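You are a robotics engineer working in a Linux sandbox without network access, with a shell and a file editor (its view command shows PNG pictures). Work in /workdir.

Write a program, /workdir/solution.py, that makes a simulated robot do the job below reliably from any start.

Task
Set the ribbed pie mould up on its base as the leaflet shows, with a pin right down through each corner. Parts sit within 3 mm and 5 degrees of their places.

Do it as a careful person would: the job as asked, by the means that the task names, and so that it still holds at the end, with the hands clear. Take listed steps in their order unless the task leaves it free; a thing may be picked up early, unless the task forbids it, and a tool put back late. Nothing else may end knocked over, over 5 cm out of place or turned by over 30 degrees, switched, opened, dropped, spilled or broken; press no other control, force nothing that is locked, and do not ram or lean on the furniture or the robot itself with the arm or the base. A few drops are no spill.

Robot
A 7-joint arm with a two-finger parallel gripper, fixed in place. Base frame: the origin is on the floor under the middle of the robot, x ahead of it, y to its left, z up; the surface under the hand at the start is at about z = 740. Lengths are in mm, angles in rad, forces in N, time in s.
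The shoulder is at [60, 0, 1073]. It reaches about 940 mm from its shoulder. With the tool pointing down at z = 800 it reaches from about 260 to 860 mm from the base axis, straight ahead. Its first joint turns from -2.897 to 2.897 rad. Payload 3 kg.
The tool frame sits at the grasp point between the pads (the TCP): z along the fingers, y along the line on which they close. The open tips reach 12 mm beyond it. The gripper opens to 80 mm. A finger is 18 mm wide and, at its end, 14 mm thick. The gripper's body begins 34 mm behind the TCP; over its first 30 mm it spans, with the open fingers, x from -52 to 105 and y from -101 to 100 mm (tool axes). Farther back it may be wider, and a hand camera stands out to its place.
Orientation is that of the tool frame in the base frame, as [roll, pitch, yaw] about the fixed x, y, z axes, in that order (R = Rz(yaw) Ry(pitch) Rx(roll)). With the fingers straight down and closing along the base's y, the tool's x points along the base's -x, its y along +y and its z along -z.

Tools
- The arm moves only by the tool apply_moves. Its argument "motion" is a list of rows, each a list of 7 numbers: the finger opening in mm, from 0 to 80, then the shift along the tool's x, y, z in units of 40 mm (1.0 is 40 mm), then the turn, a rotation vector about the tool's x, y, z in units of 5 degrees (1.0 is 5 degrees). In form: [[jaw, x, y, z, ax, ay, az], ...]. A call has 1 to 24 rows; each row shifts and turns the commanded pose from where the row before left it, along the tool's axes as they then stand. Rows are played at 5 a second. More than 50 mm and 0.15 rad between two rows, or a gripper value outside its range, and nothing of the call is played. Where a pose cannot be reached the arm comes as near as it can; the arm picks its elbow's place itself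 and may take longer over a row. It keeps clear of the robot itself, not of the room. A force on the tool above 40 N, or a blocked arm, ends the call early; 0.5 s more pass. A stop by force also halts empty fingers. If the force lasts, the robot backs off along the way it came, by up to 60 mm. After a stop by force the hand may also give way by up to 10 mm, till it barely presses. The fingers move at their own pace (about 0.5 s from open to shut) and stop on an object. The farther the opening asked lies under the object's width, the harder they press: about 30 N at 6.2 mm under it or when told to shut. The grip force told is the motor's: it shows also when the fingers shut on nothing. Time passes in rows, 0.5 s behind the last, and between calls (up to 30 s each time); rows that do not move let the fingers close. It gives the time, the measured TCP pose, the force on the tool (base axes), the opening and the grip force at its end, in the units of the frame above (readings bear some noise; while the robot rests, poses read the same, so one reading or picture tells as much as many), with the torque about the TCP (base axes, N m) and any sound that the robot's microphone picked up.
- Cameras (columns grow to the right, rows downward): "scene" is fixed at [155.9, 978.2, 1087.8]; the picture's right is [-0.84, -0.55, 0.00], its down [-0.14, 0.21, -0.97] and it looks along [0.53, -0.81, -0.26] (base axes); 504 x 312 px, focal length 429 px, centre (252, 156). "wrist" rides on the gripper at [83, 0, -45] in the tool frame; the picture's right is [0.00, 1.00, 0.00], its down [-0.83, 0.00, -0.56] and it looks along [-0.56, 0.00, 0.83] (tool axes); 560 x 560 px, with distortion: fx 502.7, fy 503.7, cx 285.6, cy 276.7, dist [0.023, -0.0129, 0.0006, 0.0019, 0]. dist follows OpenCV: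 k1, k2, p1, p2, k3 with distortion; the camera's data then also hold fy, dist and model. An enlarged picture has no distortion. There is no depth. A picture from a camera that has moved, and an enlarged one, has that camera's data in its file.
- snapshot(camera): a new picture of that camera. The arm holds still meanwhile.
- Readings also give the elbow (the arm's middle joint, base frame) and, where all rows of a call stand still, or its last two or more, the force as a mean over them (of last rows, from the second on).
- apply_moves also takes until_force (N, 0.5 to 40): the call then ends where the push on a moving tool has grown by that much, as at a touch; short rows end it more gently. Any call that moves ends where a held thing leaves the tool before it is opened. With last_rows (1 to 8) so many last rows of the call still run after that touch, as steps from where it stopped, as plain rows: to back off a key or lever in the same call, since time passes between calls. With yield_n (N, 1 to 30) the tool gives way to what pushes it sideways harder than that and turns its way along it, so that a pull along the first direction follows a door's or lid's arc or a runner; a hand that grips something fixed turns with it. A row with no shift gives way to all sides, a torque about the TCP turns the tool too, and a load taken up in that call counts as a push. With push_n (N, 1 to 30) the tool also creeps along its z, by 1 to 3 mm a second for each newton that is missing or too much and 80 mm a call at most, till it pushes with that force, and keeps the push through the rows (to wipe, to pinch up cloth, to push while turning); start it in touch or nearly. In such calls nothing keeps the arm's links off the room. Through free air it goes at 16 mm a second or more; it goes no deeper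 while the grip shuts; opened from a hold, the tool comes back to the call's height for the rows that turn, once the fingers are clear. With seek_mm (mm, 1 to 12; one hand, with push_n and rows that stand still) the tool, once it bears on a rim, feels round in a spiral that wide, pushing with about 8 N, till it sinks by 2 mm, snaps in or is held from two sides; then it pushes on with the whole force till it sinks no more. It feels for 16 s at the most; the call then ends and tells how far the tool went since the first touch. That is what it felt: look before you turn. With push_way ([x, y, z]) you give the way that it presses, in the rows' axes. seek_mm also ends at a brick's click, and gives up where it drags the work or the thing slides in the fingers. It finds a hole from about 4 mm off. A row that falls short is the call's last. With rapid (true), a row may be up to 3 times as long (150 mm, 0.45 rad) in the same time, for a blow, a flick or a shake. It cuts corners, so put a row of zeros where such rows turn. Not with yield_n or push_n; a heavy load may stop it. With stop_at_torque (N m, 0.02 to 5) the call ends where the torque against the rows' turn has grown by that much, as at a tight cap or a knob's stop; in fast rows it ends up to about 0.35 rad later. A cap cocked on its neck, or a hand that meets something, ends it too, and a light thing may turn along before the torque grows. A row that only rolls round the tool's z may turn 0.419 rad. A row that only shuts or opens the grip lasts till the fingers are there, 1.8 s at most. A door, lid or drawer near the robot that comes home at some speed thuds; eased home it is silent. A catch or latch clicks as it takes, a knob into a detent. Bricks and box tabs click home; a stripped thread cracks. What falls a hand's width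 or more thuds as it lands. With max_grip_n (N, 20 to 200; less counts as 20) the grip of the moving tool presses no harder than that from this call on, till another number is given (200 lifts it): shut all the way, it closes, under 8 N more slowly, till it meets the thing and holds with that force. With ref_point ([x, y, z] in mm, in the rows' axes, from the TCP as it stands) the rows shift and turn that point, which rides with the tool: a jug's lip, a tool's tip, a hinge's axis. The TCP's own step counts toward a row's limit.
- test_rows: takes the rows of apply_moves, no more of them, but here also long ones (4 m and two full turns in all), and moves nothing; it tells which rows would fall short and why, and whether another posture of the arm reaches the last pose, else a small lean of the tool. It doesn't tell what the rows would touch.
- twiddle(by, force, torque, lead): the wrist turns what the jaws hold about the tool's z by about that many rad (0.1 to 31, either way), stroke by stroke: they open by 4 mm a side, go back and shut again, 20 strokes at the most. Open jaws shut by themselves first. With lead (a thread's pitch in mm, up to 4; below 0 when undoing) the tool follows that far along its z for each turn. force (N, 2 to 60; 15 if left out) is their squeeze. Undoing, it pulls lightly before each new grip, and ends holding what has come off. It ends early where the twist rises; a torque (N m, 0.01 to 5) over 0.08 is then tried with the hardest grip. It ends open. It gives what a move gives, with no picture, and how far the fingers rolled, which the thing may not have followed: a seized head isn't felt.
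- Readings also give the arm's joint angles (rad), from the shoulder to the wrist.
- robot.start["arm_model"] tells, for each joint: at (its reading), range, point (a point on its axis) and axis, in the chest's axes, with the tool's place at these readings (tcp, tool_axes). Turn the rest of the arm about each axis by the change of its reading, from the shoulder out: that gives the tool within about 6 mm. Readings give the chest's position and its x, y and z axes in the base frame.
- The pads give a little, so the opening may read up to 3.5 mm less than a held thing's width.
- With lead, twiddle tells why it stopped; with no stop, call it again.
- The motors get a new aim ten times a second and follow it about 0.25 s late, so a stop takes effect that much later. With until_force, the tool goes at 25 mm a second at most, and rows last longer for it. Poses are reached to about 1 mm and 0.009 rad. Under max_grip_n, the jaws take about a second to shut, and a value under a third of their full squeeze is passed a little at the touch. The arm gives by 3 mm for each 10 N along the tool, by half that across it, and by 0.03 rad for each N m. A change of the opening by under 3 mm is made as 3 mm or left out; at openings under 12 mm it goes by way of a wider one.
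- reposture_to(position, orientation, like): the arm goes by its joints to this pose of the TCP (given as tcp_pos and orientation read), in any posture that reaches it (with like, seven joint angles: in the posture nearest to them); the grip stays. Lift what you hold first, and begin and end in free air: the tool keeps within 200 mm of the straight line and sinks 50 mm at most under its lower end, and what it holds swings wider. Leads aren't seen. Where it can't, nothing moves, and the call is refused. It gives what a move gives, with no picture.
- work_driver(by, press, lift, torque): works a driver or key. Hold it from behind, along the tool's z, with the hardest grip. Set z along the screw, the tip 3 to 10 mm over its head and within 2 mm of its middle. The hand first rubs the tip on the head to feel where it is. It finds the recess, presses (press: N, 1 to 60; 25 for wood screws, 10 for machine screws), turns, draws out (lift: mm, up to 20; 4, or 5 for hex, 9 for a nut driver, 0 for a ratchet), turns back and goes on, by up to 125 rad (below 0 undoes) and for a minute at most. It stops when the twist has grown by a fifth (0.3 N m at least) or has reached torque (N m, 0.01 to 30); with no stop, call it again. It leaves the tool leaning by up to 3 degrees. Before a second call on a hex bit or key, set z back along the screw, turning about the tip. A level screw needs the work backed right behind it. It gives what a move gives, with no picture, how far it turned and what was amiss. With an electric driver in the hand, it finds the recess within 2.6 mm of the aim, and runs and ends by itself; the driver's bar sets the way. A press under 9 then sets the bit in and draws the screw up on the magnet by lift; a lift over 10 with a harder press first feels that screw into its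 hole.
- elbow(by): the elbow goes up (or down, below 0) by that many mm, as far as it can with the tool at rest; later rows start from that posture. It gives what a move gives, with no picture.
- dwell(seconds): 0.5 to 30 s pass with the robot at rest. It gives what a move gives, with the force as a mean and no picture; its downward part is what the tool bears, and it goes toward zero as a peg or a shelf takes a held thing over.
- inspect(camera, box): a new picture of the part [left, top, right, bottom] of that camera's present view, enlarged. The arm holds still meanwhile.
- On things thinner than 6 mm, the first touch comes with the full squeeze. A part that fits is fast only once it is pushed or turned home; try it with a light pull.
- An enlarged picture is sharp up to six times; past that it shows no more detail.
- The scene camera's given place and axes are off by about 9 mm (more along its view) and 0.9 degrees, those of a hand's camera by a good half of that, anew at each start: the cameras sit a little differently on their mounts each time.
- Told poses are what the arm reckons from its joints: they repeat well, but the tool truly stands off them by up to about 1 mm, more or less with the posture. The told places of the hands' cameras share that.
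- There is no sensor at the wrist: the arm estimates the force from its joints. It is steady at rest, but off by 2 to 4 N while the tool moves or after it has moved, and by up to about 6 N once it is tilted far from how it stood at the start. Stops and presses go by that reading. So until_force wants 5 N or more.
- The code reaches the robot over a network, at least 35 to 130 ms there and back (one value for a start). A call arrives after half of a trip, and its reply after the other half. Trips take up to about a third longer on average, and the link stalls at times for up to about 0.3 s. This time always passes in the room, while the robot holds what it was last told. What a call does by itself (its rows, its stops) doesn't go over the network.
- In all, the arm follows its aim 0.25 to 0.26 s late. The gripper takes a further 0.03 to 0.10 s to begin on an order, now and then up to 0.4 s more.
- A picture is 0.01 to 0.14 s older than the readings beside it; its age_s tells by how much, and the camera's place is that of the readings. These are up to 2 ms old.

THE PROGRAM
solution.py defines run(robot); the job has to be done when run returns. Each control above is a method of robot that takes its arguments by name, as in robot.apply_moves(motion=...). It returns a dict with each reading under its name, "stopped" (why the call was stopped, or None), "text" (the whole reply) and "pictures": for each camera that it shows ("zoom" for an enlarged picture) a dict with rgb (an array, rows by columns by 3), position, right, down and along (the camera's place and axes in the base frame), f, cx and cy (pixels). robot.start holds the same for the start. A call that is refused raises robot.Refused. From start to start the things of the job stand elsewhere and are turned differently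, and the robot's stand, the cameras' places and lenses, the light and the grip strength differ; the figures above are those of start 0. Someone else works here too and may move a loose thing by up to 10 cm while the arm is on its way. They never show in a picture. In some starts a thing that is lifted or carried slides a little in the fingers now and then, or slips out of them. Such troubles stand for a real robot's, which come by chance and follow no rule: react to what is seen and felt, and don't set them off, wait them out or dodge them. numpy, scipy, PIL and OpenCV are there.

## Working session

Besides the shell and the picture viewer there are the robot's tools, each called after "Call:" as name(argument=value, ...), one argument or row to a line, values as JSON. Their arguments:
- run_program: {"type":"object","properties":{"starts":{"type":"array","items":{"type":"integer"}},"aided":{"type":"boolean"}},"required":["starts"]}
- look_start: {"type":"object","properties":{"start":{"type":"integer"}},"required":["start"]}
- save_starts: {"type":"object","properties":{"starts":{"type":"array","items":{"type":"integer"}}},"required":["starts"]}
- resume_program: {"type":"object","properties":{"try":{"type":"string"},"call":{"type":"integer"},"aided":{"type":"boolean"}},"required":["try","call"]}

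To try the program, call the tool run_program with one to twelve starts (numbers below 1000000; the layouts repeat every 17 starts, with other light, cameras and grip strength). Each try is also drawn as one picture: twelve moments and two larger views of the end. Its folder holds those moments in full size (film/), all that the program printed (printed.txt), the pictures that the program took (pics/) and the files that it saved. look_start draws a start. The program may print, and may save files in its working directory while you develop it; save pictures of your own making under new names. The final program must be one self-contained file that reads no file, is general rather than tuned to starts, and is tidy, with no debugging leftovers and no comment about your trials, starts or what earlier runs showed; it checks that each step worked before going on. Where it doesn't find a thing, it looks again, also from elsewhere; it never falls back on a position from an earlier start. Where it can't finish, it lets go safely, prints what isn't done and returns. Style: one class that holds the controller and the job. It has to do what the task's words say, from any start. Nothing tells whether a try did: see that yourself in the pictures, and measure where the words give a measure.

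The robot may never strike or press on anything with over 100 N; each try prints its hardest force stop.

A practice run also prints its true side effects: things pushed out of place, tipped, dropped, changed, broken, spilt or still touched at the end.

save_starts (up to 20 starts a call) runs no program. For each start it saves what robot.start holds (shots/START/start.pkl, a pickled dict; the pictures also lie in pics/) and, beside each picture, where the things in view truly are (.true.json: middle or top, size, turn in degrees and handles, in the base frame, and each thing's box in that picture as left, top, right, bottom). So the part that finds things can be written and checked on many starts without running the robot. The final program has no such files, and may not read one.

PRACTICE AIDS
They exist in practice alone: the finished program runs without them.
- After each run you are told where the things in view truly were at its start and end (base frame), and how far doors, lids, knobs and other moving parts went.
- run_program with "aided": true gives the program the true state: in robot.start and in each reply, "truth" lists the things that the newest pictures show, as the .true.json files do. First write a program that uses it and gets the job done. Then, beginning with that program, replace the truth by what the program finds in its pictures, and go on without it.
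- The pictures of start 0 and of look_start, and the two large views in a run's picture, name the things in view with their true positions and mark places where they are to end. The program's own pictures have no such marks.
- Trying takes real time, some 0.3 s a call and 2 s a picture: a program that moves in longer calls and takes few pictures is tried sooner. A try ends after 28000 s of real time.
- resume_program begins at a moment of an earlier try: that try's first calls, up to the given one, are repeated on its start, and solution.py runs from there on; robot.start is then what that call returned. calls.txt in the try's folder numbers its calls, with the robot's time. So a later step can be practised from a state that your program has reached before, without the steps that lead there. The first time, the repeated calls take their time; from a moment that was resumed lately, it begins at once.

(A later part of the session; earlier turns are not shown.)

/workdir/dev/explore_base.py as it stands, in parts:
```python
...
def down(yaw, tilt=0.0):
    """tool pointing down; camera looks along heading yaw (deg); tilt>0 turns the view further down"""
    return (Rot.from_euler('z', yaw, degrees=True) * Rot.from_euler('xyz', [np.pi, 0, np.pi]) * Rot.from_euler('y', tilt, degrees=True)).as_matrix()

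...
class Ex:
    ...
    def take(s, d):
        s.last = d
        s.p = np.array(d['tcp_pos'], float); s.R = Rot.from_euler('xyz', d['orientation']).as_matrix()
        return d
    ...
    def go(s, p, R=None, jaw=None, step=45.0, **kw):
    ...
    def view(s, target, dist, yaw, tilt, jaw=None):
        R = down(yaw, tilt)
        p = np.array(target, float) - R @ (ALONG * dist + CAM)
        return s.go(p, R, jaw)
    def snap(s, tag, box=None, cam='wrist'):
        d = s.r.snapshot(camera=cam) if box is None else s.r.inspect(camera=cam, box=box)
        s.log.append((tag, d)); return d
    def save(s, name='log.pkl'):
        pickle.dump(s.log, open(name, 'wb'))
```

View /workdir/runs/002_start0/film.png

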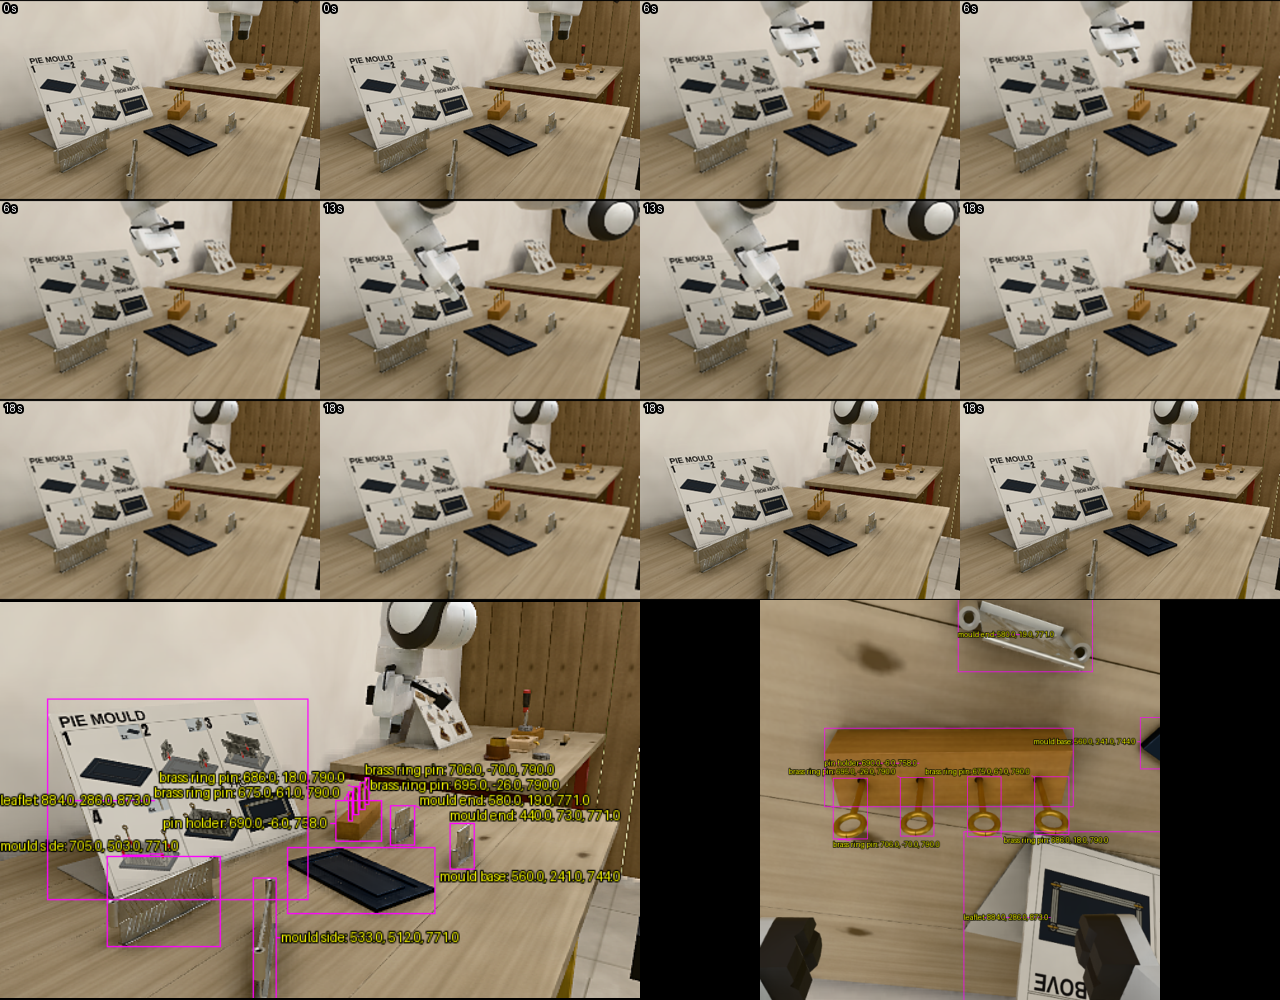

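```bash
cd /workdir; python3 -c "
import cv2,numpy as np
P='runs/002_start0/pics/'
r=lambda n:cv2.rotate(cv2.imread(P+n+'.png'),cv2.ROTATE_180)
cv2.imwrite('pics/leaf.png',np.vstack([np.hstack([r('007_zoom'),r('006_zoom')]),np.hstack([r('005_zoom'),r('004_zoom')])]))
r=lambda n:cv2.imread(P+n+'.png')
cv2.imwrite('pics/parts.png',np.vstack([np.hstack([r('011_wrist'),r('013_wrist'),r('015_wrist')]),np.hstack([r('016_zoom'),r('019_wrist'),r('021_wrist')])]))
"
```

```text
(no output)
```

View /workdir/pics/leaf.png

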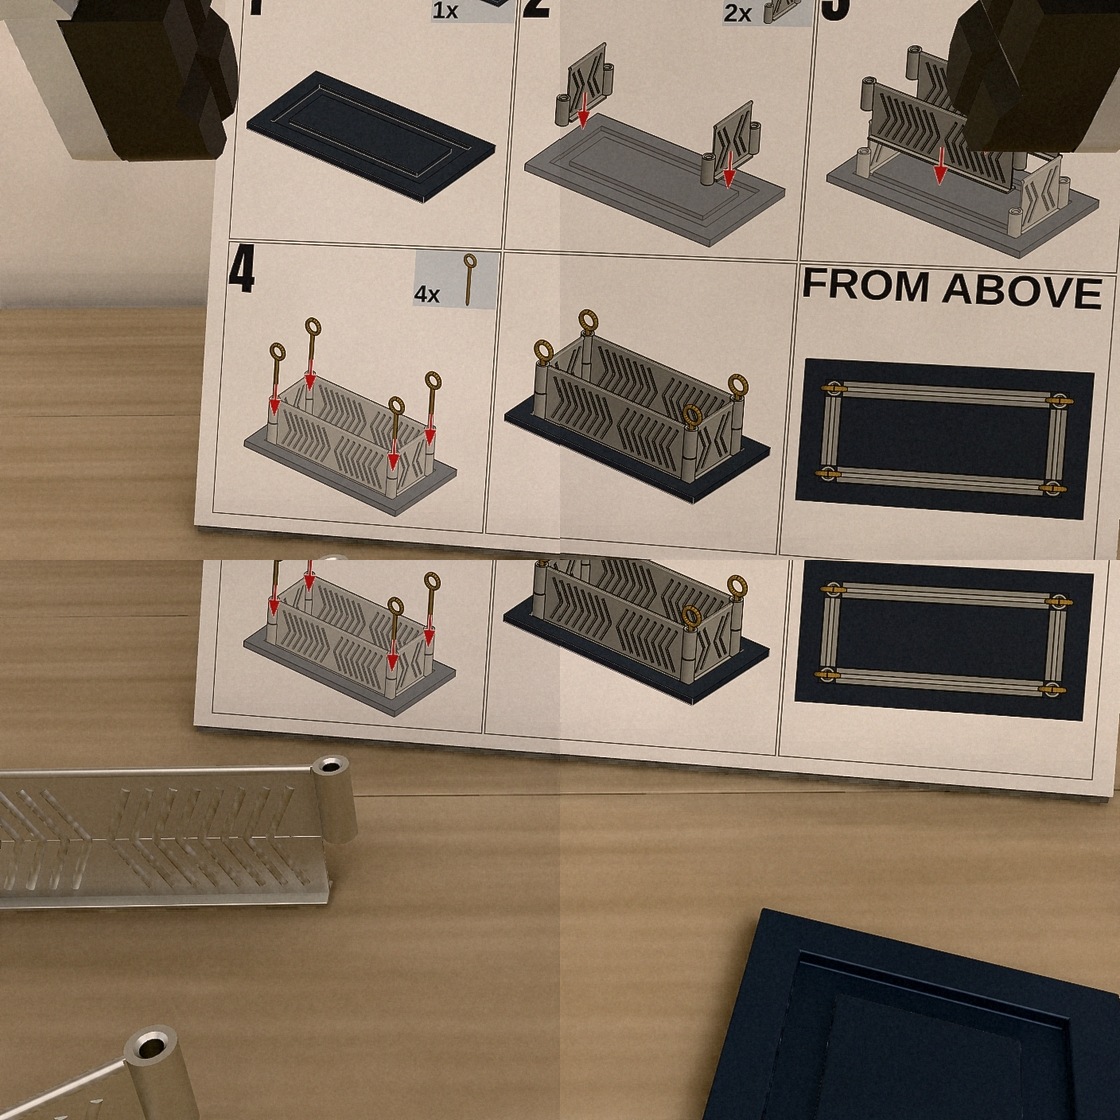

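View /workdir/pics/parts.png

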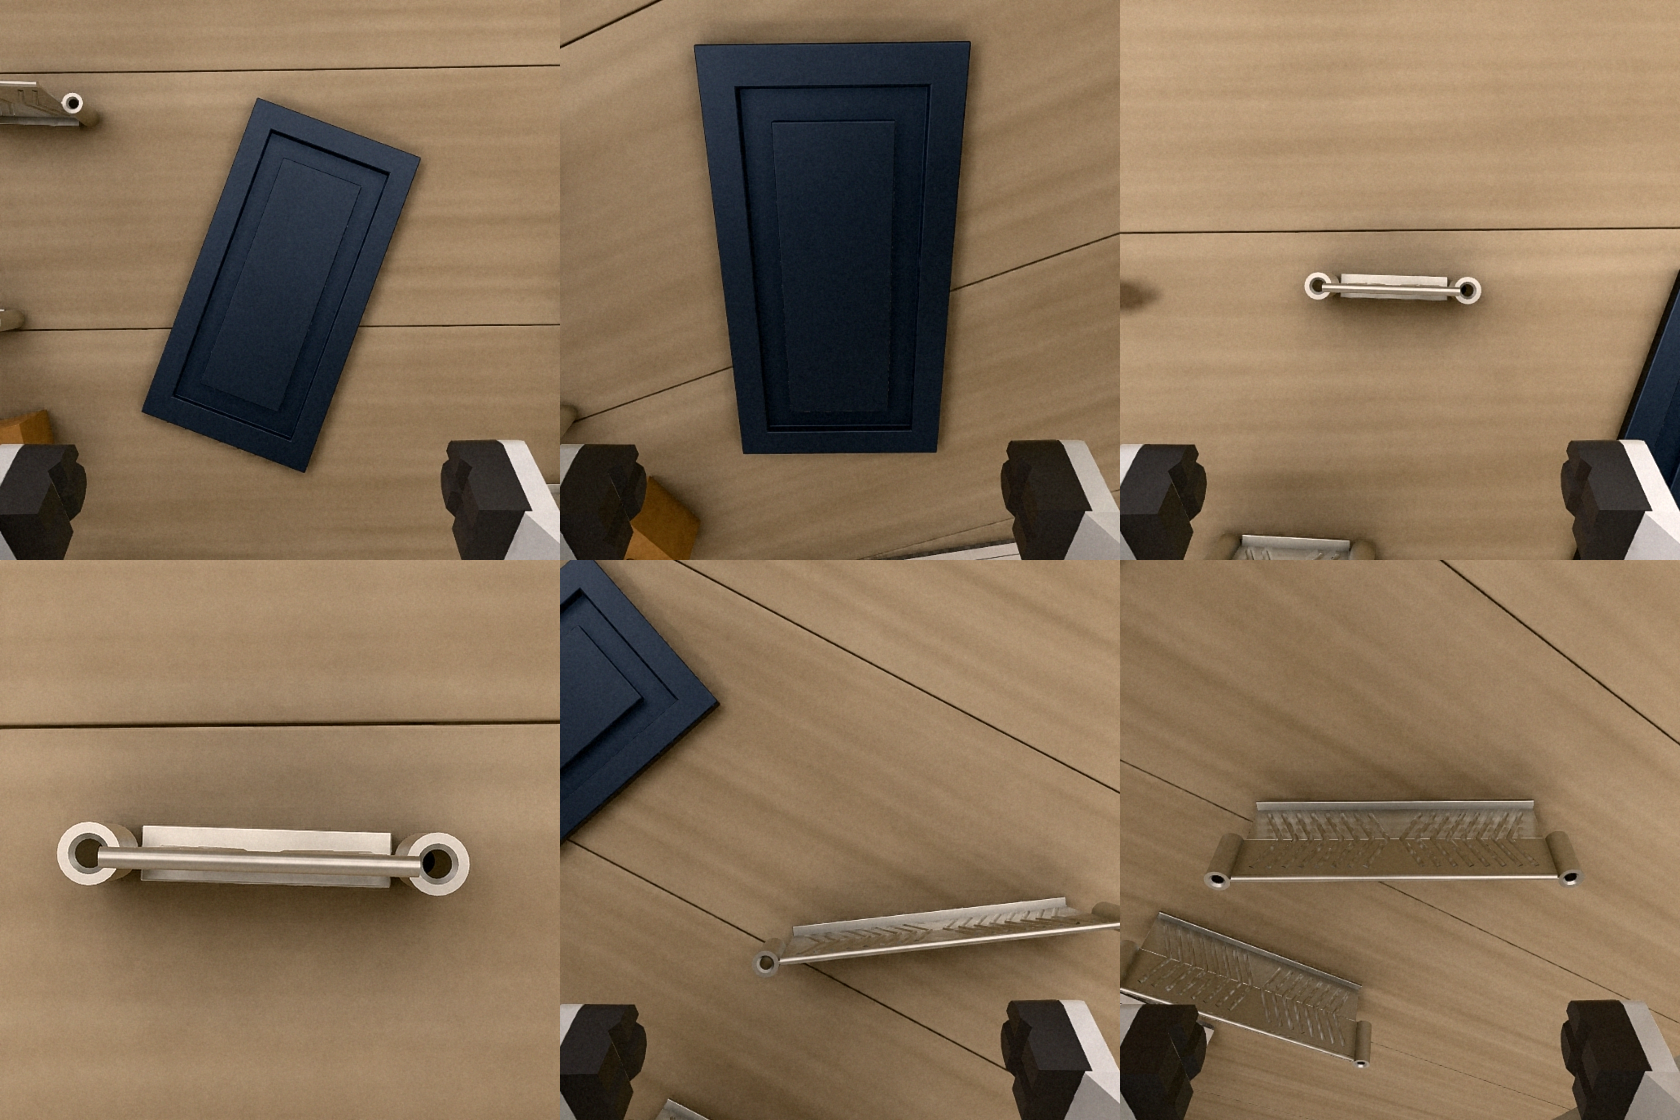

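```bash
cd /workdir; cat dev/explore_base.py > solution.py; cat >> solution.py <<'EOF'

def run(robot):
    e = Ex(robot)
    e.go([450, 300, 1000], down(0))
    B=[560,241,745]
    for yaw,tilt,dist in [(0,0,330),(-60,0,330),(-100,10,330),(-40,25,300),(20,25,300),(80,0,330),(130,0,330),(70,-15,380),(20,-15,380)]:
        e.view(B, dist, yaw, tilt); e.snap('base')
        print(e.last['text'].split('\n')[7:10])
    e.view(B, 280, -21, 20); e.snap('base')
    for b in ([140,40,300,200],[270,40,430,200],[140,330,300,490],[270,330,430,490]):
        e.snap('basez', b)
    E=[440,73,775]
    e.view(E, 220, 0, 34); e.snap('end'); e.snap('endz',[180,180,390,390])
    e.view(E, 200, 0, 0); e.snap('end'); e.snap('endz',[150,150,420,420])
    e.view(E, 190, 88, 0); e.snap('end'); e.snap('endz',[150,150,420,420])
    e.view(E, 260, 80, -25); e.snap('end'); e.snap('endz',[190,190,380,380])
    e.view(E, 260, 35, -25); e.snap('end'); e.snap('endz',[190,190,380,380])
    e.go([450, 300, 1000], down(30))
    S=[533,512,775]
    e.view(S, 280, 34, -25); e.snap('side'); e.snap('sidez',[90,170,290,370]); e.snap('sidez',[280,170,480,370])
    e.view(S, 260, 34, 15); e.snap('side'); e.snap('sidez',[80,170,290,380]); e.snap('sidez',[280,170,490,380])
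    e.view(S, 260, 124, 0); e.snap('side'); e.snap('sidez',[180,60,390,270]); e.snap('sidez',[180,270,390,480])
    e.go([450, 300, 1000], down(30))
    P=[690,-4,810]
    e.view(P, 260, 13, -25); e.snap('pins'); e.snap('pinsz',[180,190,380,390])
    e.view(P, 220, 13, 15); e.snap('pins'); e.snap('pinsz',[180,190,380,390])
    e.view(P, 220, -77, 0); e.snap('pins'); e.snap('pinsz',[180,190,380,390])
    e.save()
EOF
```

```text
(no output)
```

Call:
run_program(
  starts=[0],
)

```text
start 0: the program ran to its end; ended at 58 s after 63 calls; force stops 0; side effects: none; picture: runs/003_start0/film.png
truly, at the start (base frame, mm): mould base middle [560.0, 241.0, 744.0], turned -21.0 degrees; mould end middle [440.0, 73.0, 771.0], turned -92.0 degrees; mould side middle [533.0, 512.0, 771.0], turned -56.0 degrees; mould end middle [580.0, 19.0, 771.0], turned -94.0 degrees; mould side middle [705.0, 503.0, 771.0], turned -89.0 degrees; brass ring pin middle [675.0, 61.0, 790.0], turned -77.0 degrees; brass ring pin middle [686.0, 18.0, 790.0], turned -77.0 degrees; brass ring pin middle [695.0, -26.0, 790.0], turned -77.0 degrees; brass ring pin middle [706.0, -70.0, 790.0], turned -77.0 degrees
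truly, at the end (base frame, mm): mould base middle [560.0, 241.0, 744.0], turned -21.0 degrees; mould end middle [440.0, 73.0, 771.0], turned -92.0 degrees; mould side middle [533.0, 512.0, 771.0], turned -56.0 degrees; mould end middle [580.0, 19.0, 771.0], turned -94.0 degrees; mould side middle [705.0, 503.0, 771.0], turned -89.0 degrees; brass ring pin middle [675.0, 61.0, 790.0], turned -77.0 degrees; brass ring pin middle [686.0, 18.0, 790.0], turned -77.0 degrees; brass ring pin middle [695.0, -26.0, 790.0], turned -77.0 degrees; brass ring pin middle [706.0, -70.0, 790.0], turned -77.0 degrees; pin holder middle [690.0, -6.0, 758.0], turned -77.0 degrees; leaflet middle [884.0, 286.0, 873.0], turned -99.0 degrees
8 []
['joint angles: [0.365, -0.002, -0.082, 2.346, -0.005, 0.799, -1.112]', 'elbow: [138.9, 22.9, 1389.2]', "joints allow a turn about the tool's z of: [3.142, -2.443]"]
go [626.  162.3 972.8] -> [626.0, 162.3, 972.1] [3.138, -0.002, -0.871] F [-2.5, 0.4, 0.3] op 80.0 t 17.0 []
['joint angles: [0.305, 0.234, -0.028, 2.03, 0.005, 0.881, -1.993]', 'elbow: [207.0, 44.1, 1361.0]', "joints allow a turn about the tool's z of: [4.189, -1.745]"]
go [493.   56.8 971.1] -> [492.7, 57.9, 971.3] [3.14, 0.267, -1.928] F [-1.1, 0.7, 1.9] op 80.0 t 19.4 []
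['joint angles: [0.255, -0.223, -0.178, 2.635, 0.344, 0.642, -1.401]', 'elbow: [72.2, -12.1, 1399.1]', "joints allow a turn about the tool's z of: [3.665, -3.142]"]
go [375.8 174.  971.1] -> [375.4, 172.7, 971.2] [3.14, 0.265, -2.792] F [-0.7, -0.3, -1.7] op 80.0 t 21.5 []
['joint angles: [0.188, -0.571, 0.421, 2.96, 0.367, 0.475, -0.079]', 'elbow: [-51.9, 12.9, 1380.0]', "joints allow a turn about the tool's z of: [1.571, -4.538]"]
go [554.1 243.3 945.7] -> [554.2, 244.5, 945.0] [-3.134, -0.35, 2.775] F [-0.6, -0.1, 2.0] op 80.0 t 23.7 []
go [482.7  73.  911.3] -> [482.6, 73.7, 910.4] [3.138, -0.592, -3.14] F [-1.1, -0.9, 0.6] op 80.0 t 27.0 []
go [410.5  73.  895.3] -> [410.1, 72.2, 895.3] [3.138, 0.005, 3.138] F [-2.9, 0.5, 1.0] op 80.0 t 28.9 []
go [439.2  49.1 887.1] -> [439.8, 49.4, 887.4] [3.135, 0.0, -1.604] F [-3.8, 1.2, 1.3] op 80.0 t 32.8 []
go [417.6 -54.2 902.3] -> [417.0, -54.3, 902.9] [-3.135, 0.438, -1.74] F [-3.5, -0.1, 0.7] op 80.0 t 34.5 []
go [334.2  -1.1 902.3] -> [366.8, -22.0, 902.0] [-3.138, 0.435, -2.225] F [-1.8, 1.3, 0.5] op 80.0 t 36.4 []
go [ 450.  300. 1000.] -> [450.6, 300.2, 998.9] [-3.136, -0.007, -2.621] F [-0.8, 0.9, 1.2] op 80.0 t 38.9 []
go [411.6 430.1 912.5] -> [410.8, 430.5, 914.0] [3.14, 0.44, -2.545] F [-2.9, -0.1, 0.0] op 80.0 t 40.3 []
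go [518.8 502.4 955.5] -> [518.7, 501.7, 955.2] [-3.141, -0.262, -2.548] F [-1.9, -0.5, -0.4] op 80.0 t 42.6 []
go [568.4 459.5 944.9] -> [568.1, 460.2, 944.6] [3.136, 0.004, -0.979] F [-1.8, 0.0, 1.7] op 80.0 t 46.0 []
go [ 450.  300. 1000.] -> [449.6, 299.1, 998.7] [3.137, 0.005, -2.625] F [-3.1, 0.8, 1.3] op 80.0 t 49.5 []
go [564.1 -33.1 937.3] -> [566.1, -32.7, 937.7] [3.141, 0.44, -2.904] F [-1.2, -0.7, 0.7] op 80.0 t 51.7 []
go [686.1  -4.9 952.8] -> [686.7, -5.4, 954.2] [-3.135, -0.265, -2.924] F [-0.5, -0.4, 0.4] op 80.0 t 54.0 []
go [680.8  35.7 946.9] -> [680.4, 36.4, 946.3] [3.14, -0.002, 1.799] F [0.4, 0.6, 1.5] op 80.0 t 57.3 []
```

```bash
cd /workdir; cat > dev/mont.py <<'EOF'
import cv2,numpy as np
def mont(ims,cols,name,size=None):
    if size: ims=[cv2.resize(i,(size,size),interpolation=cv2.INTER_AREA) for i in ims]
    while len(ims)%cols: ims=ims+[np.zeros_like(ims[0])]
    cv2.imwrite(name,np.vstack([np.hstack(ims[i:i+cols]) for i in range(0,len(ims),cols)])[...,::-1])
EOF
python3 -c "
import pickle,sys;sys.path.insert(0,'dev')
from mont import *
L=pickle.load(open('runs/003_start0/log.pkl','rb'))
pic=lambda d:list(d['pictures'].values())[0]
print([(i,t) for i,(t,d) in enumerate(L)])
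mont([pic(d)['rgb'] for t,d in L if t=='endz'][1:]+[pic(d)['rgb'] for t,d in L if t=='pinsz'][:2],3,'pics/a.png')
mont([pic(d)['rgb'] for t,d in L if t=='sidez'],3,'pics/b.png')
"
```

```text
[(0, 'base'), (1, 'base'), (2, 'base'), (3, 'base'), (4, 'base'), (5, 'base'), (6, 'base'), (7, 'base'), (8, 'base'), (9, 'base'), (10, 'basez'), (11, 'basez'), (12, 'basez'), (13, 'basez'), (14, 'end'), (15, 'endz'), (16, 'end'), (17, 'endz'), (18, 'end'), (19, 'endz'), (20, 'end'), (21, 'endz'), (22, 'end'), (23, 'endz'), (24, 'side'), (25, 'sidez'), (26, 'sidez'), (27, 'side'), (28, 'sidez'), (29, 'sidez'), (30, 'side'), (31, 'sidez'), (32, 'sidez'), (33, 'pins'), (34, 'pinsz'), (35, 'pins'), (36, 'pinsz'), (37, 'pins'), (38, 'pinsz')]
```

View /workdir/pics/a.png

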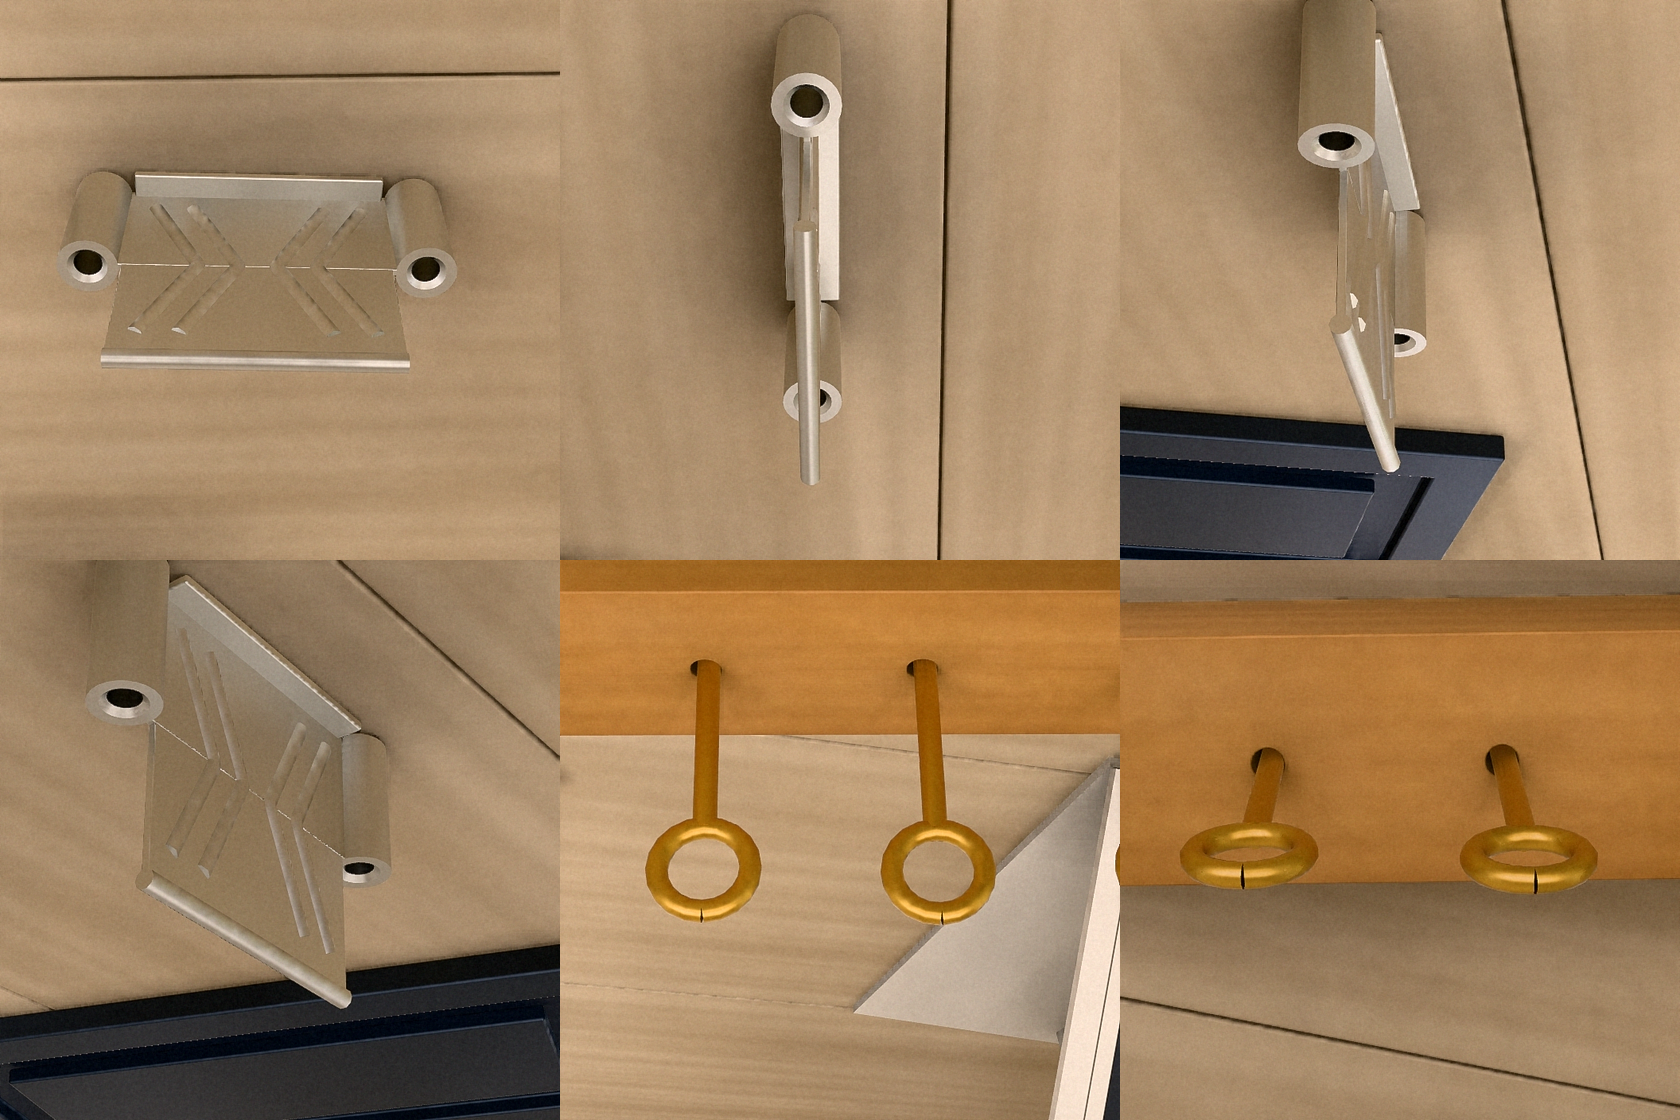

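View /workdir/pics/b.png

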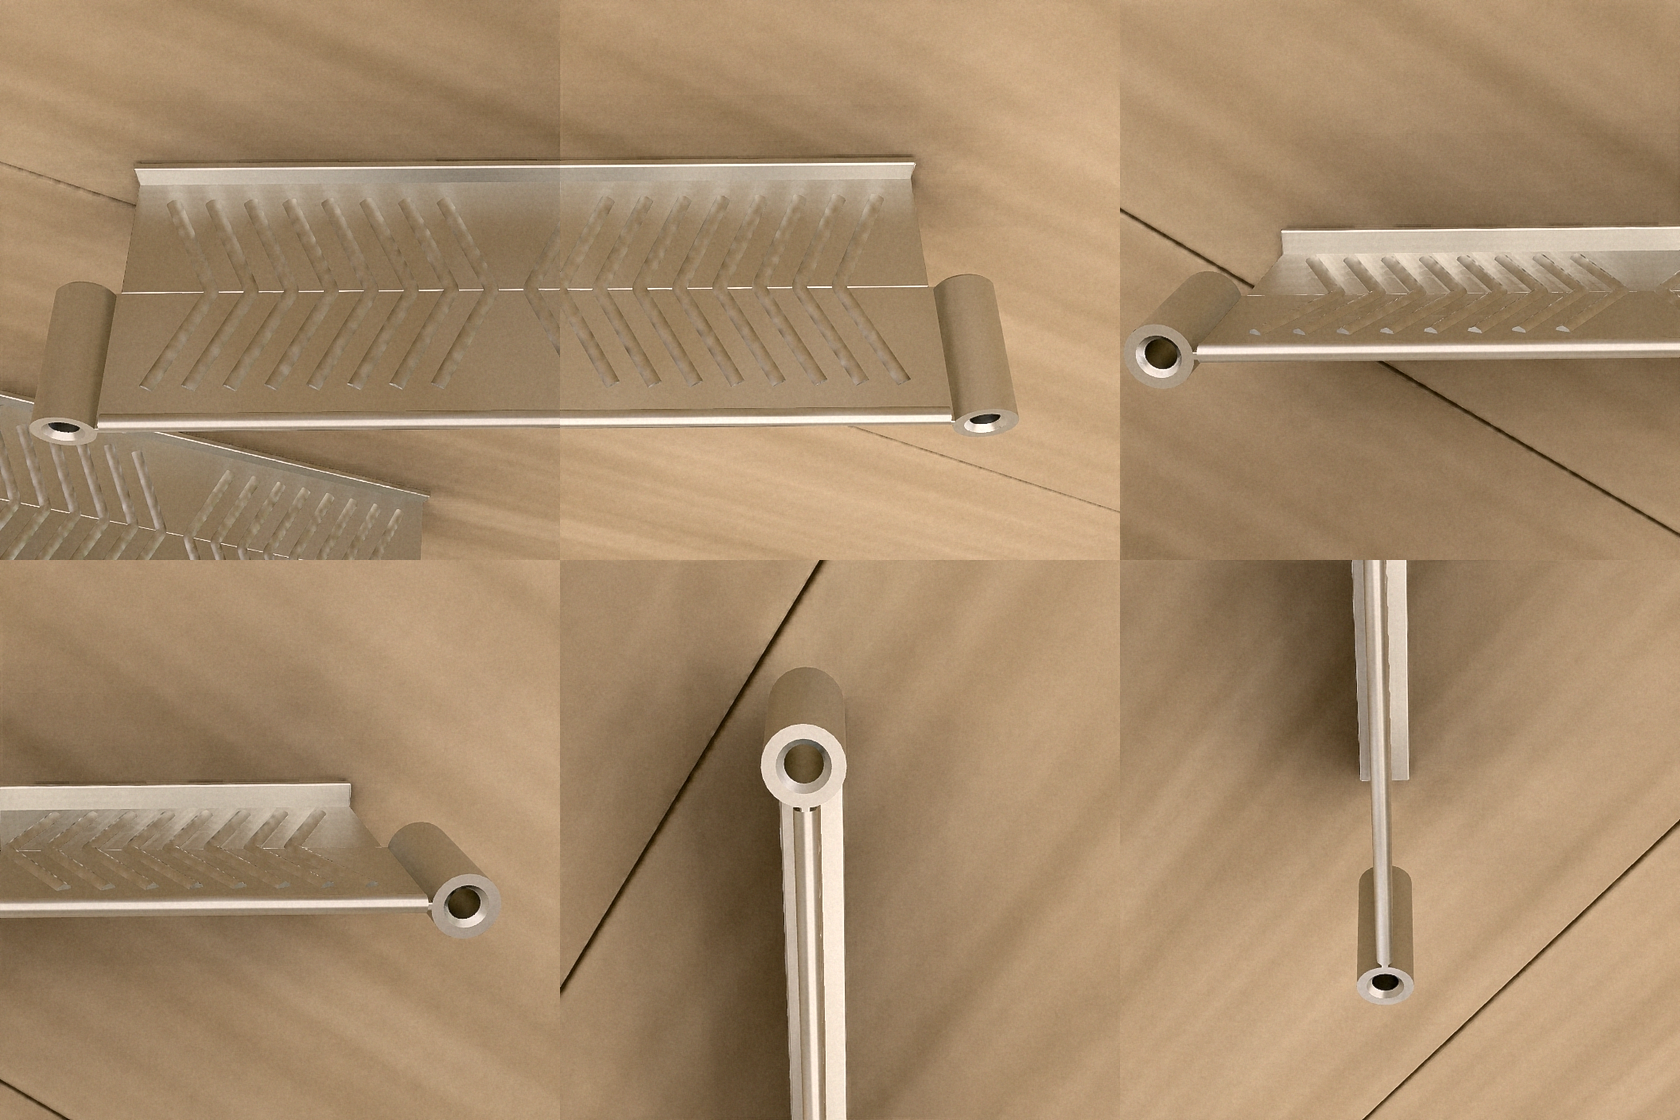

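```bash
cd /workdir; cat > dev/vis0.py <<'EOF'
import numpy as np, cv2
from scipy.spatial.transform import Rotation as Rot
from scipy.optimize import least_squares
from scipy.ndimage import map_coordinates

class View:
    def __init__(s, pic, fix=np.zeros(6)):
        s.rgb = pic['rgb']; s.f = np.array([pic['f'], pic.get('fy', pic['f'])]); s.c = np.array([pic['cx'], pic['cy']]) - 0.5
        s.dist = np.array(pic.get('dist', np.zeros(5)), float)
        s.R0 = Rot.from_matrix(np.array([pic['right'], pic['down'], pic['along']]).T).as_matrix(); s.p0 = np.array(pic['position'], float)
        s.mount(fix)
    def mount(s, fix):
        s.p = s.p0 + s.R0 @ fix[:3]; s.R = s.R0 @ Rot.from_rotvec(fix[3:6]).as_matrix()
    def _d(s, x, y):
        k1, k2, p1, p2, k3 = s.dist; r2 = x*x + y*y; g = 1 + r2*(k1 + r2*(k2 + r2*k3))
        return x*g + 2*p1*x*y + p2*(r2 + 2*x*x), y*g + p1*(r2 + 2*y*y) + 2*p2*x*y
    def px(s, P):
        q = (np.asarray(P, float) - s.p) @ s.R
        return np.stack(s._d(q[..., 0]/q[..., 2], q[..., 1]/q[..., 2]), -1) * s.f + s.c
    def ray(s, uv):
        t = (np.asarray(uv, float) - s.c) / s.f; q = t.copy()
        for _ in range(5): q = q + t - np.stack(s._d(q[..., 0], q[..., 1]), -1)
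        return np.concatenate([q, np.ones_like(q[..., :1])], -1) @ s.R.T
    def at(s, uv, z):
        d = s.ray(uv); return s.p + d * ((z - s.p[2]) / d[..., 2])[..., None]
def frame(x, y, z, yaw):
    c, s_ = np.cos(yaw), np.sin(yaw)
    return np.array([[c, -s_, 0], [s_, c, 0], [0, 0, 1]]), np.array([x, y, z])
def profile(img, uv, n, half, step=0.25):
    t = np.arange(-half, half + 1e-6, step); q = uv[:, None] + n[:, None] * t[None, :, None]
    return t, map_coordinates(img, [q[..., 1], q[..., 0]], order=1, mode='nearest')
EOF
cat > dev/cal0.py <<'EOF'
import sys,pickle; sys.path.insert(0,'dev')
from vis0 import *
from scipy.ndimage import gaussian_filter1d
L=pickle.load(open(sys.argv[1],'rb'))
pic=lambda d:list(d['pictures'].values())[0]
V=[View(pic(d)) for t,d in L if t in('base','basez')]
def samples(v,pose):
    R,t=frame(*pose); c=R.T@(v.p-t); P=[];N=[]
    for ax,h,o in((0,115,60),(1,60,115)):
        for sg in(-1,1):
            s=np.linspace(-o+4,o-4,int(o/2)); p=np.zeros((len(s),3)); p[:,ax]=sg*h; p[:,1-ax]=s; p[:,2]=0 if sg*c[ax]>h else 8
            T=np.zeros((len(s),3)); T[:,1-ax]=1; n=np.zeros((len(s),3)); n[:,ax]=sg
            P.append(p);N.append(np.stack([T,n],1))
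    return np.vstack(P),np.vstack(N)
x=np.r_[np.zeros(6),560,241,740,np.radians(-21)]
for it,half in enumerate([25,10,4,3]):
    obs=[]
    for v in V:
        v.mount(x[:6]); P,N=samples(v,x[6:10]); R,t=frame(*x[6:10]); W=P@R.T+t
        uv=v.px(W); tg=v.px(W+N[:,0]@R.T*.1)-uv; n=np.c_[tg[:,1],-tg[:,0]]; n/=np.linalg.norm(n,axis=1)[:,None]
        n*=np.sign(((v.px(W+N[:,1]@R.T*.1)-uv)*n).sum(1))[:,None]
        z=v.f[0]/503
        g=cv2.GaussianBlur(v.rgb[...,0].astype(np.float32),(0,0),.7)
        tt,pr=profile(g,uv,n,half*z)
        d=gaussian_filter1d(pr,2,axis=1,order=1); k=d[:,1:-1].argmax(1)+1; i=np.arange(len(k))
        a,b,c=d[i,k-1],d[i,k],d[i,k+1]; off=tt[k]+.25*np.clip(.5*(a-c)/(a-2*b+c-1e-9),-1,1)
        ok=(b>3)&(uv.min(1)>8)&(uv.max(1)<552)
        if z<1.1: ok&=~((uv[:,1]>430)&((uv[:,0]<100)|(uv[:,0]>430)))
        obs.append((P[ok],(uv+n*off[:,None])[ok],n[ok],z))
    def res(x,sep=False):
        R,t=frame(*x[6:10]); o=[]
        for v,(P,uv,n,z) in zip(V,obs):
            v.mount(x[:6]); o.append(((v.px(P@R.T+t)-uv)*n).sum(1)/z)
        return o if sep else np.concatenate(o)
    r=least_squares(res,x,loss='soft_l1',f_scale=.5,x_scale=np.r_[1,1,1,.003,.003,.003,1,1,1,.01]); x=r.x
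    print(np.round(x[:3],2),np.round(np.degrees(x[3:6]),3),np.round(x[6:9],2),np.degrees(x[9]),np.sqrt(np.mean(r.fun**2)))
for o,v,(P,uv,n,z) in zip(res(x,True),V,obs):
    R,t=frame(*x[6:10])
    def r1(y):
        R,t=frame(*y); return ((v.px(P@R.T+t)-uv)*n).sum(1)/z
    y=least_squares(r1,x[6:10],loss='soft_l1',f_scale=.3)
    print(len(o),np.round([o.mean(),o.std()],2),'own',np.round(y.x[:3]-x[6:9],2),np.round(np.degrees(y.x[3]-x[9]),2),np.round(np.median(np.abs(y.fun)),3))
np.save('dev/cal0.npy',x)
EOF
python3 dev/cal0.py runs/003_start0/log.pkl
```

```text
[  6.31  -3.78 -18.55] [-0.006 -0.134  0.761] [560.46 241.63 739.69] -21.191032840064057 2.6655477401536944
[  6.25  -3.81 -18.56] [ 0.003 -0.132  0.66 ] [560.46 241.62 739.69] -21.131618833669773 0.37460308311309415
[  6.25  -3.82 -18.56] [ 0.    -0.132  0.658] [560.45 241.63 739.7 ] -21.12872165260576 0.320424224139129
[  6.25  -3.82 -18.56] [ 0.    -0.132  0.658] [560.45 241.63 739.7 ] -21.128877389441758 0.32041315864176273
174 [-0.02  0.31] own [-0.07 -0.19  0.13] 0.03 0.174
150 [0.25 0.35] own [ 0.28 -0.06 -0.37] -0.04 0.139
173 [0.08 0.2 ] own [ 0.04 -0.01 -0.07] 0.04 0.153
174 [-0.09  0.16] own [-0.11  0.08  0.23] 0.01 0.088
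174 [-0.18  0.3 ] own [0.17 0.   0.52] 0.04 0.07
174 [0.1  0.13] own [ 0.08  0.08 -0.18] 0.0 0.096
166 [0.22 0.42] own [-0.58  0.37 -0.59] -0.09 0.103
174 [0.28 0.29] own [ 0.22  0.99 -0.53] 0.01 0.139
174 [0.19 0.29] own [ 0.43  0.16 -0.7 ] 0.07 0.155
174 [-0.11  0.23] own [ 0.03 -0.02  0.36] -0.0 0.142
33 [-0.05  0.25] own [ 52.81  44.15 258.7 ] -0.0 0.015
30 [0.06 0.36] own [ 11.73 -51.36 229.6 ] -0.01 0.019
40 [-0.13  0.07] own [ 279864.98 -234471.   -507677.44] -56.9 0.026
37 [0.12 0.07] own [ 164175.29  -15924.35 -233405.14] 27.68 0.016
```

```bash
cd /workdir; cat > dev/meas.py <<'EOF'
import sys,pickle; sys.path.insert(0,'dev')
from vis0 import *
from mont import *
L=pickle.load(open('runs/003_start0/log.pkl','rb')); x=np.load('dev/cal0.npy')
pic=lambda d:list(d['pictures'].values())[0]
V=[View(pic(d),x[:6]) for t,d in L]
def tri(obs):
    A=np.zeros((3,3));b=np.zeros(3)
    for i,uv in obs:
        d=V[i].ray(uv);d/=np.linalg.norm(d);M=np.eye(3)-np.outer(d,d);A+=M;b+=M@V[i].p
    P=np.linalg.solve(A,b); print(np.round(P,2),[np.round(np.linalg.norm(V[i].px(P)-uv)/V[i].f[0]*np.linalg.norm(P-V[i].p),2) for i,uv in obs]); return P
def ortho(v,o,ex,ey,xr,yr,s=10,gain=1):
    X,Y=np.meshgrid(np.arange(xr[0],xr[1],1/s),np.arange(yr[1],yr[0],-1/s))
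    uv=v.px(o+X[...,None]*ex+Y[...,None]*ey).astype(np.float32)
    im=cv2.remap(v.rgb,uv[...,0],uv[...,1],cv2.INTER_CUBIC); im=np.clip(im*float(gain),0,255).astype(np.uint8)
    for a in range(int(np.ceil(xr[0])),int(xr[1])):
        u=int(round((a-xr[0])*s)); cv2.line(im,(u,0),(u,14 if a%5==0 else 6),(0,255,0),1)
        if a%5==0: cv2.putText(im,str(a),(u-8,28),0,.4,(0,255,0)); im[::4,u]=(0,255,0)
    for a in range(int(np.ceil(yr[0]))+1,int(yr[1])):
        u=int(round((yr[1]-a)*s)); cv2.line(im,(0,u),(14 if a%5==0 else 6,u),(0,255,0),1)
        if a%5==0: cv2.putText(im,str(a),(16,u+4),0,.4,(0,255,0)); im[u,::4]=(0,255,0)
    return im
if __name__=='__main__':
    a=tri([(17,(87.5,266)),(19,(246.5,104)),(21,(216,144.5)),(23,(124,141.5))])
    b=tri([(17,(427,273)),(19,(254,399)),(21,(281,342)),(23,(361,312))])
    print(np.linalg.norm(a-b))
    c=tri([(25,(63,429)),(28,(40,355)),(31,(244,205))])
    d=tri([(26,(425,421)),(29,(466,344.5)),(32,(265,425))])
    print(np.linalg.norm(c-d))
    def fr(a,b): 
        ex=(b-a);ex[2]=0;ex/=np.linalg.norm(ex);o=(a+b)/2;return o,ex,np.cross([0,0,1],ex)
    ez=np.array([0,0,1.])
    o,ex,ey=fr(a,b); h=o[2]; o0=np.r_[o[:2],739.7]
    i1=ortho(V[17],o0,ex,ez,(-45,10),(-5,65))
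    i2=ortho(V[15],o,ex,ey,(-45,10),(-10,10)); i3=ortho(V[15],o0+[0,0,1.5],ex,ey,(-45,10),(-10,10)); i4=ortho(V[15],o0+[0,0,60.5],ex,ey,(-45,10),(-15,15))
    o,ex,ey=fr(c,d); o0=np.r_[o[:2],739.7]
    i5=ortho(V[25],o0,ex,ez,(-100,-45),(-5,65))
    mont([i1,np.vstack([i2,i3,i4]),i5],3,'pics/a.png')
    R,t=frame(*x[6:10])
    ims=[ortho(V[10+k],t+[0,0,8],R[:,0]*sx,R[:,1]*sy,(70,120),(15,65),10,3) for k,(sx,sy) in enumerate([(-1,-1),(-1,1),(1,-1)])]
    mont(ims,3,'pics/b.png')
EOF
python3 dev/meas.py
```

```text
[438.95  37.26 768.71] [np.float64(0.37), np.float64(0.59), np.float64(0.23), np.float64(0.06)]
[441.33 109.53 769.33] [np.float64(0.61), np.float64(0.83), np.float64(0.45), np.float64(0.17)]
72.31620726017933
[582.99 436.43 801.07] [np.float64(0.2), np.float64(0.26), np.float64(0.08)]
[482.39 586.66 801.5 ] [np.float64(0.29), np.float64(0.22), np.float64(0.35)]
180.80230528469906
```

View /workdir/pics/a.png

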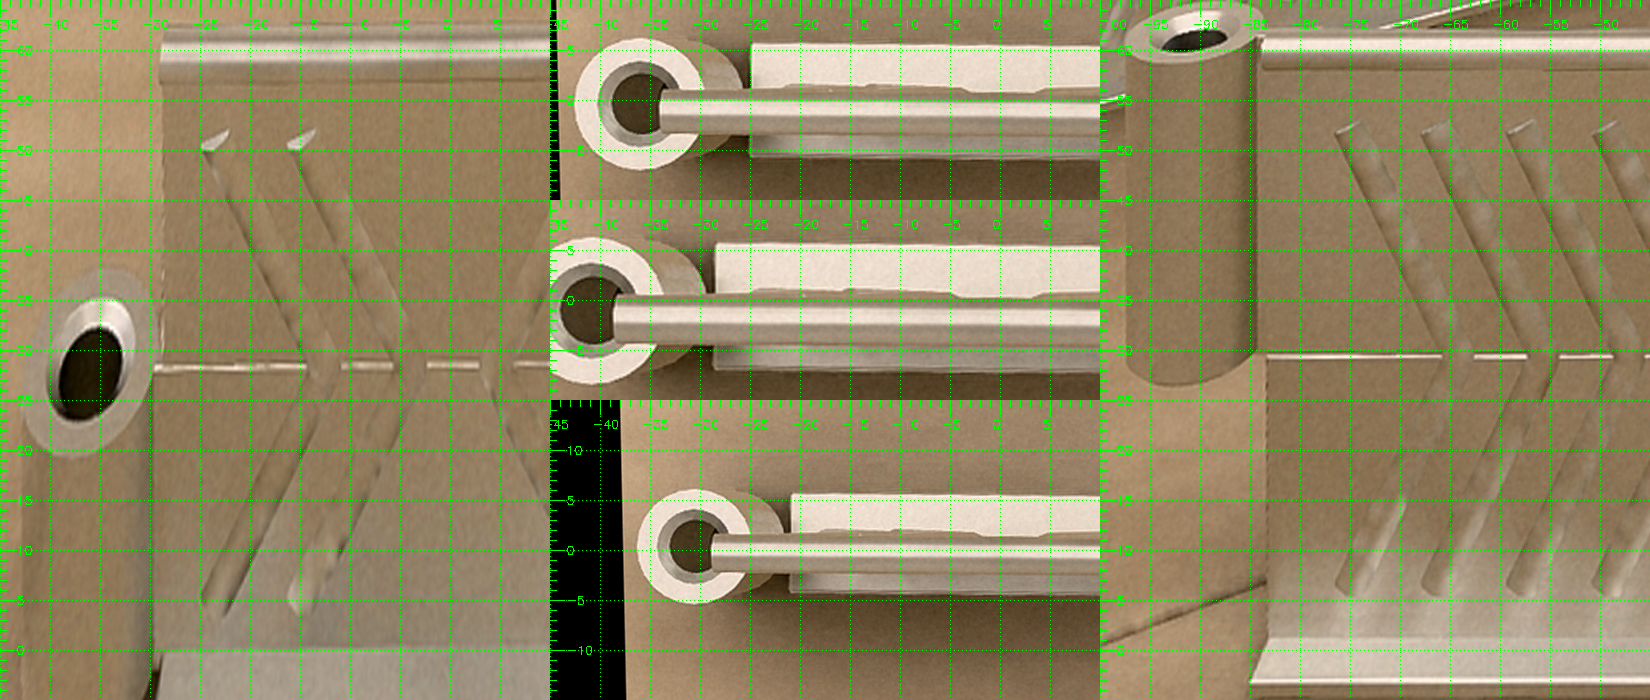

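View /workdir/pics/b.png

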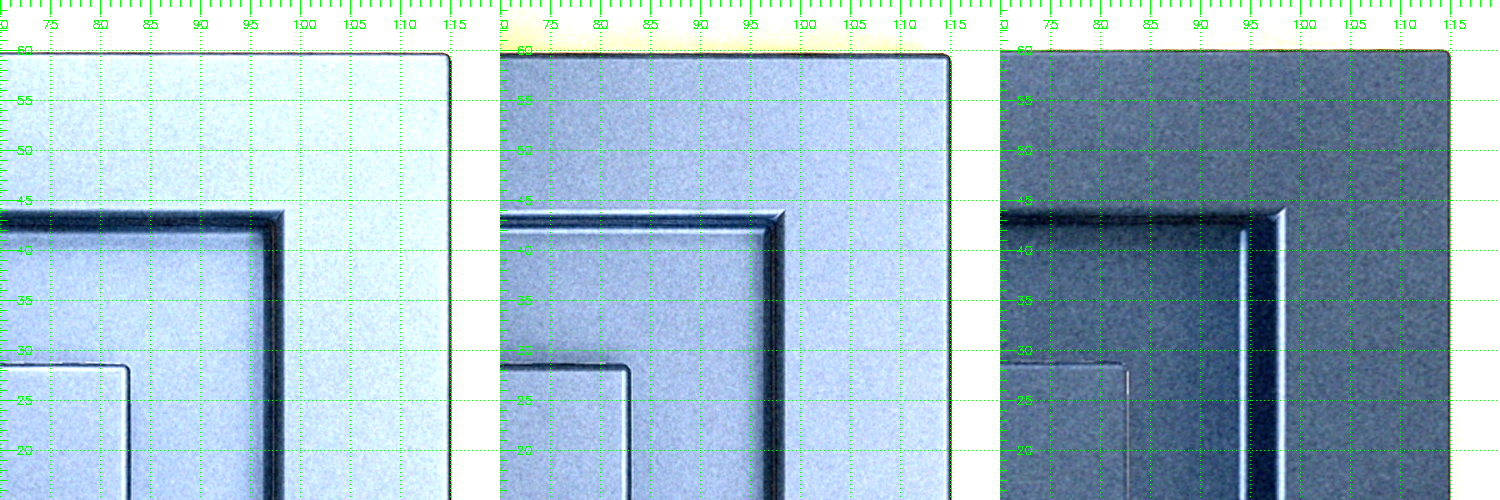

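```bash
cd /workdir; cat dev/explore_base.py > solution.py; cat >> solution.py <<'EOF'

def run(robot):
    e = Ex(robot)
    e.go([450, 100, 950], down(0))
    def raw(r,n=1,**kw):
        d=e.take(robot.apply_moves(motion=[[e.jaw,*(np.array(r[:3])/40),*(np.array(r[3:])/5)]]*n,**kw))
        print(r,d['tcp_pos'],d['orientation'],d['ft_force'],d['time_s'])
    z=[0,0,0,0,0,0]
    raw(z);raw(z);raw(z,4)
    for k in range(5): raw([0.3,0,0,0,0,0])
    for k in range(5): raw([-0.3,0,0,0,0,0])
    for k in range(3): raw([0,1,0,0,0,0])
    for k in range(3): raw([0,-1,0,0,0,0])
    for k in range(3): raw([0,0,0,0,0,0.2])
    for k in range(3): raw([0,0,0,0,0,-0.2])
    for k in range(4): raw([0,0,10,0,0,0])
    raw(z)
    for k in range(2): raw([0,0,-1,0,0,0],20)
    for k in range(2): raw([0,0,1,0,0,0],20)
    # grasp the end
    R=down(88)
    e.go([440.14,73.4,860],R,jaw=30); e.go([440.14,73.4,860],R); e.snap('pre')
    e.go([440.14,73.4,790],R,step=15); e.go([440.14,73.4,790],R);e.snap('at')
    e.jaw=0; raw(z,4); print(e.last['text']); e.snap('shut')
    e.go([440.14,73.4,850],R,step=15); print(robot.dwell(seconds=1)['text']); e.snap('lift')
    e.go([440.14,73.4,795],R,step=15)
    d=e.go([440.14,73.4,780],R,step=1,until_force=5); print(d['text'])
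    e.jaw=30; raw(z,4)
    e.go([440.14,73.4,900],R,step=15)
    # side
    R=down(123.8); c=np.array([532.7,511.5,0]); u=np.array([np.cos(np.radians(123.8)),np.sin(np.radians(123.8)),0]); g=c-20*u
    e.go(g+[0,0,900],R); e.go(g+[0,0,860],R); e.go(g+[0,0,860],R); e.snap('pre')
    e.go(g+[0,0,790],R,step=15); e.go(g+[0,0,790],R);e.snap('at')
    e.jaw=0; raw(z,4); print(e.last['text']); e.snap('shut')
    e.go(g+[0,0,850],R,step=15); print(robot.dwell(seconds=1)['text']); e.snap('lift'); robot.dwell(seconds=10); e.snap('lift2')
    e.snap('sc',cam='scene')
    e.go(g+[0,0,795],R,step=15)
    d=e.go(g+[0,0,780],R,step=1,until_force=5); print(d['text'])
    e.jaw=30; raw(z,4)
    e.go(g+[0,0,900],R,step=15)
    e.save()
EOF
```

```text
(no output)
```

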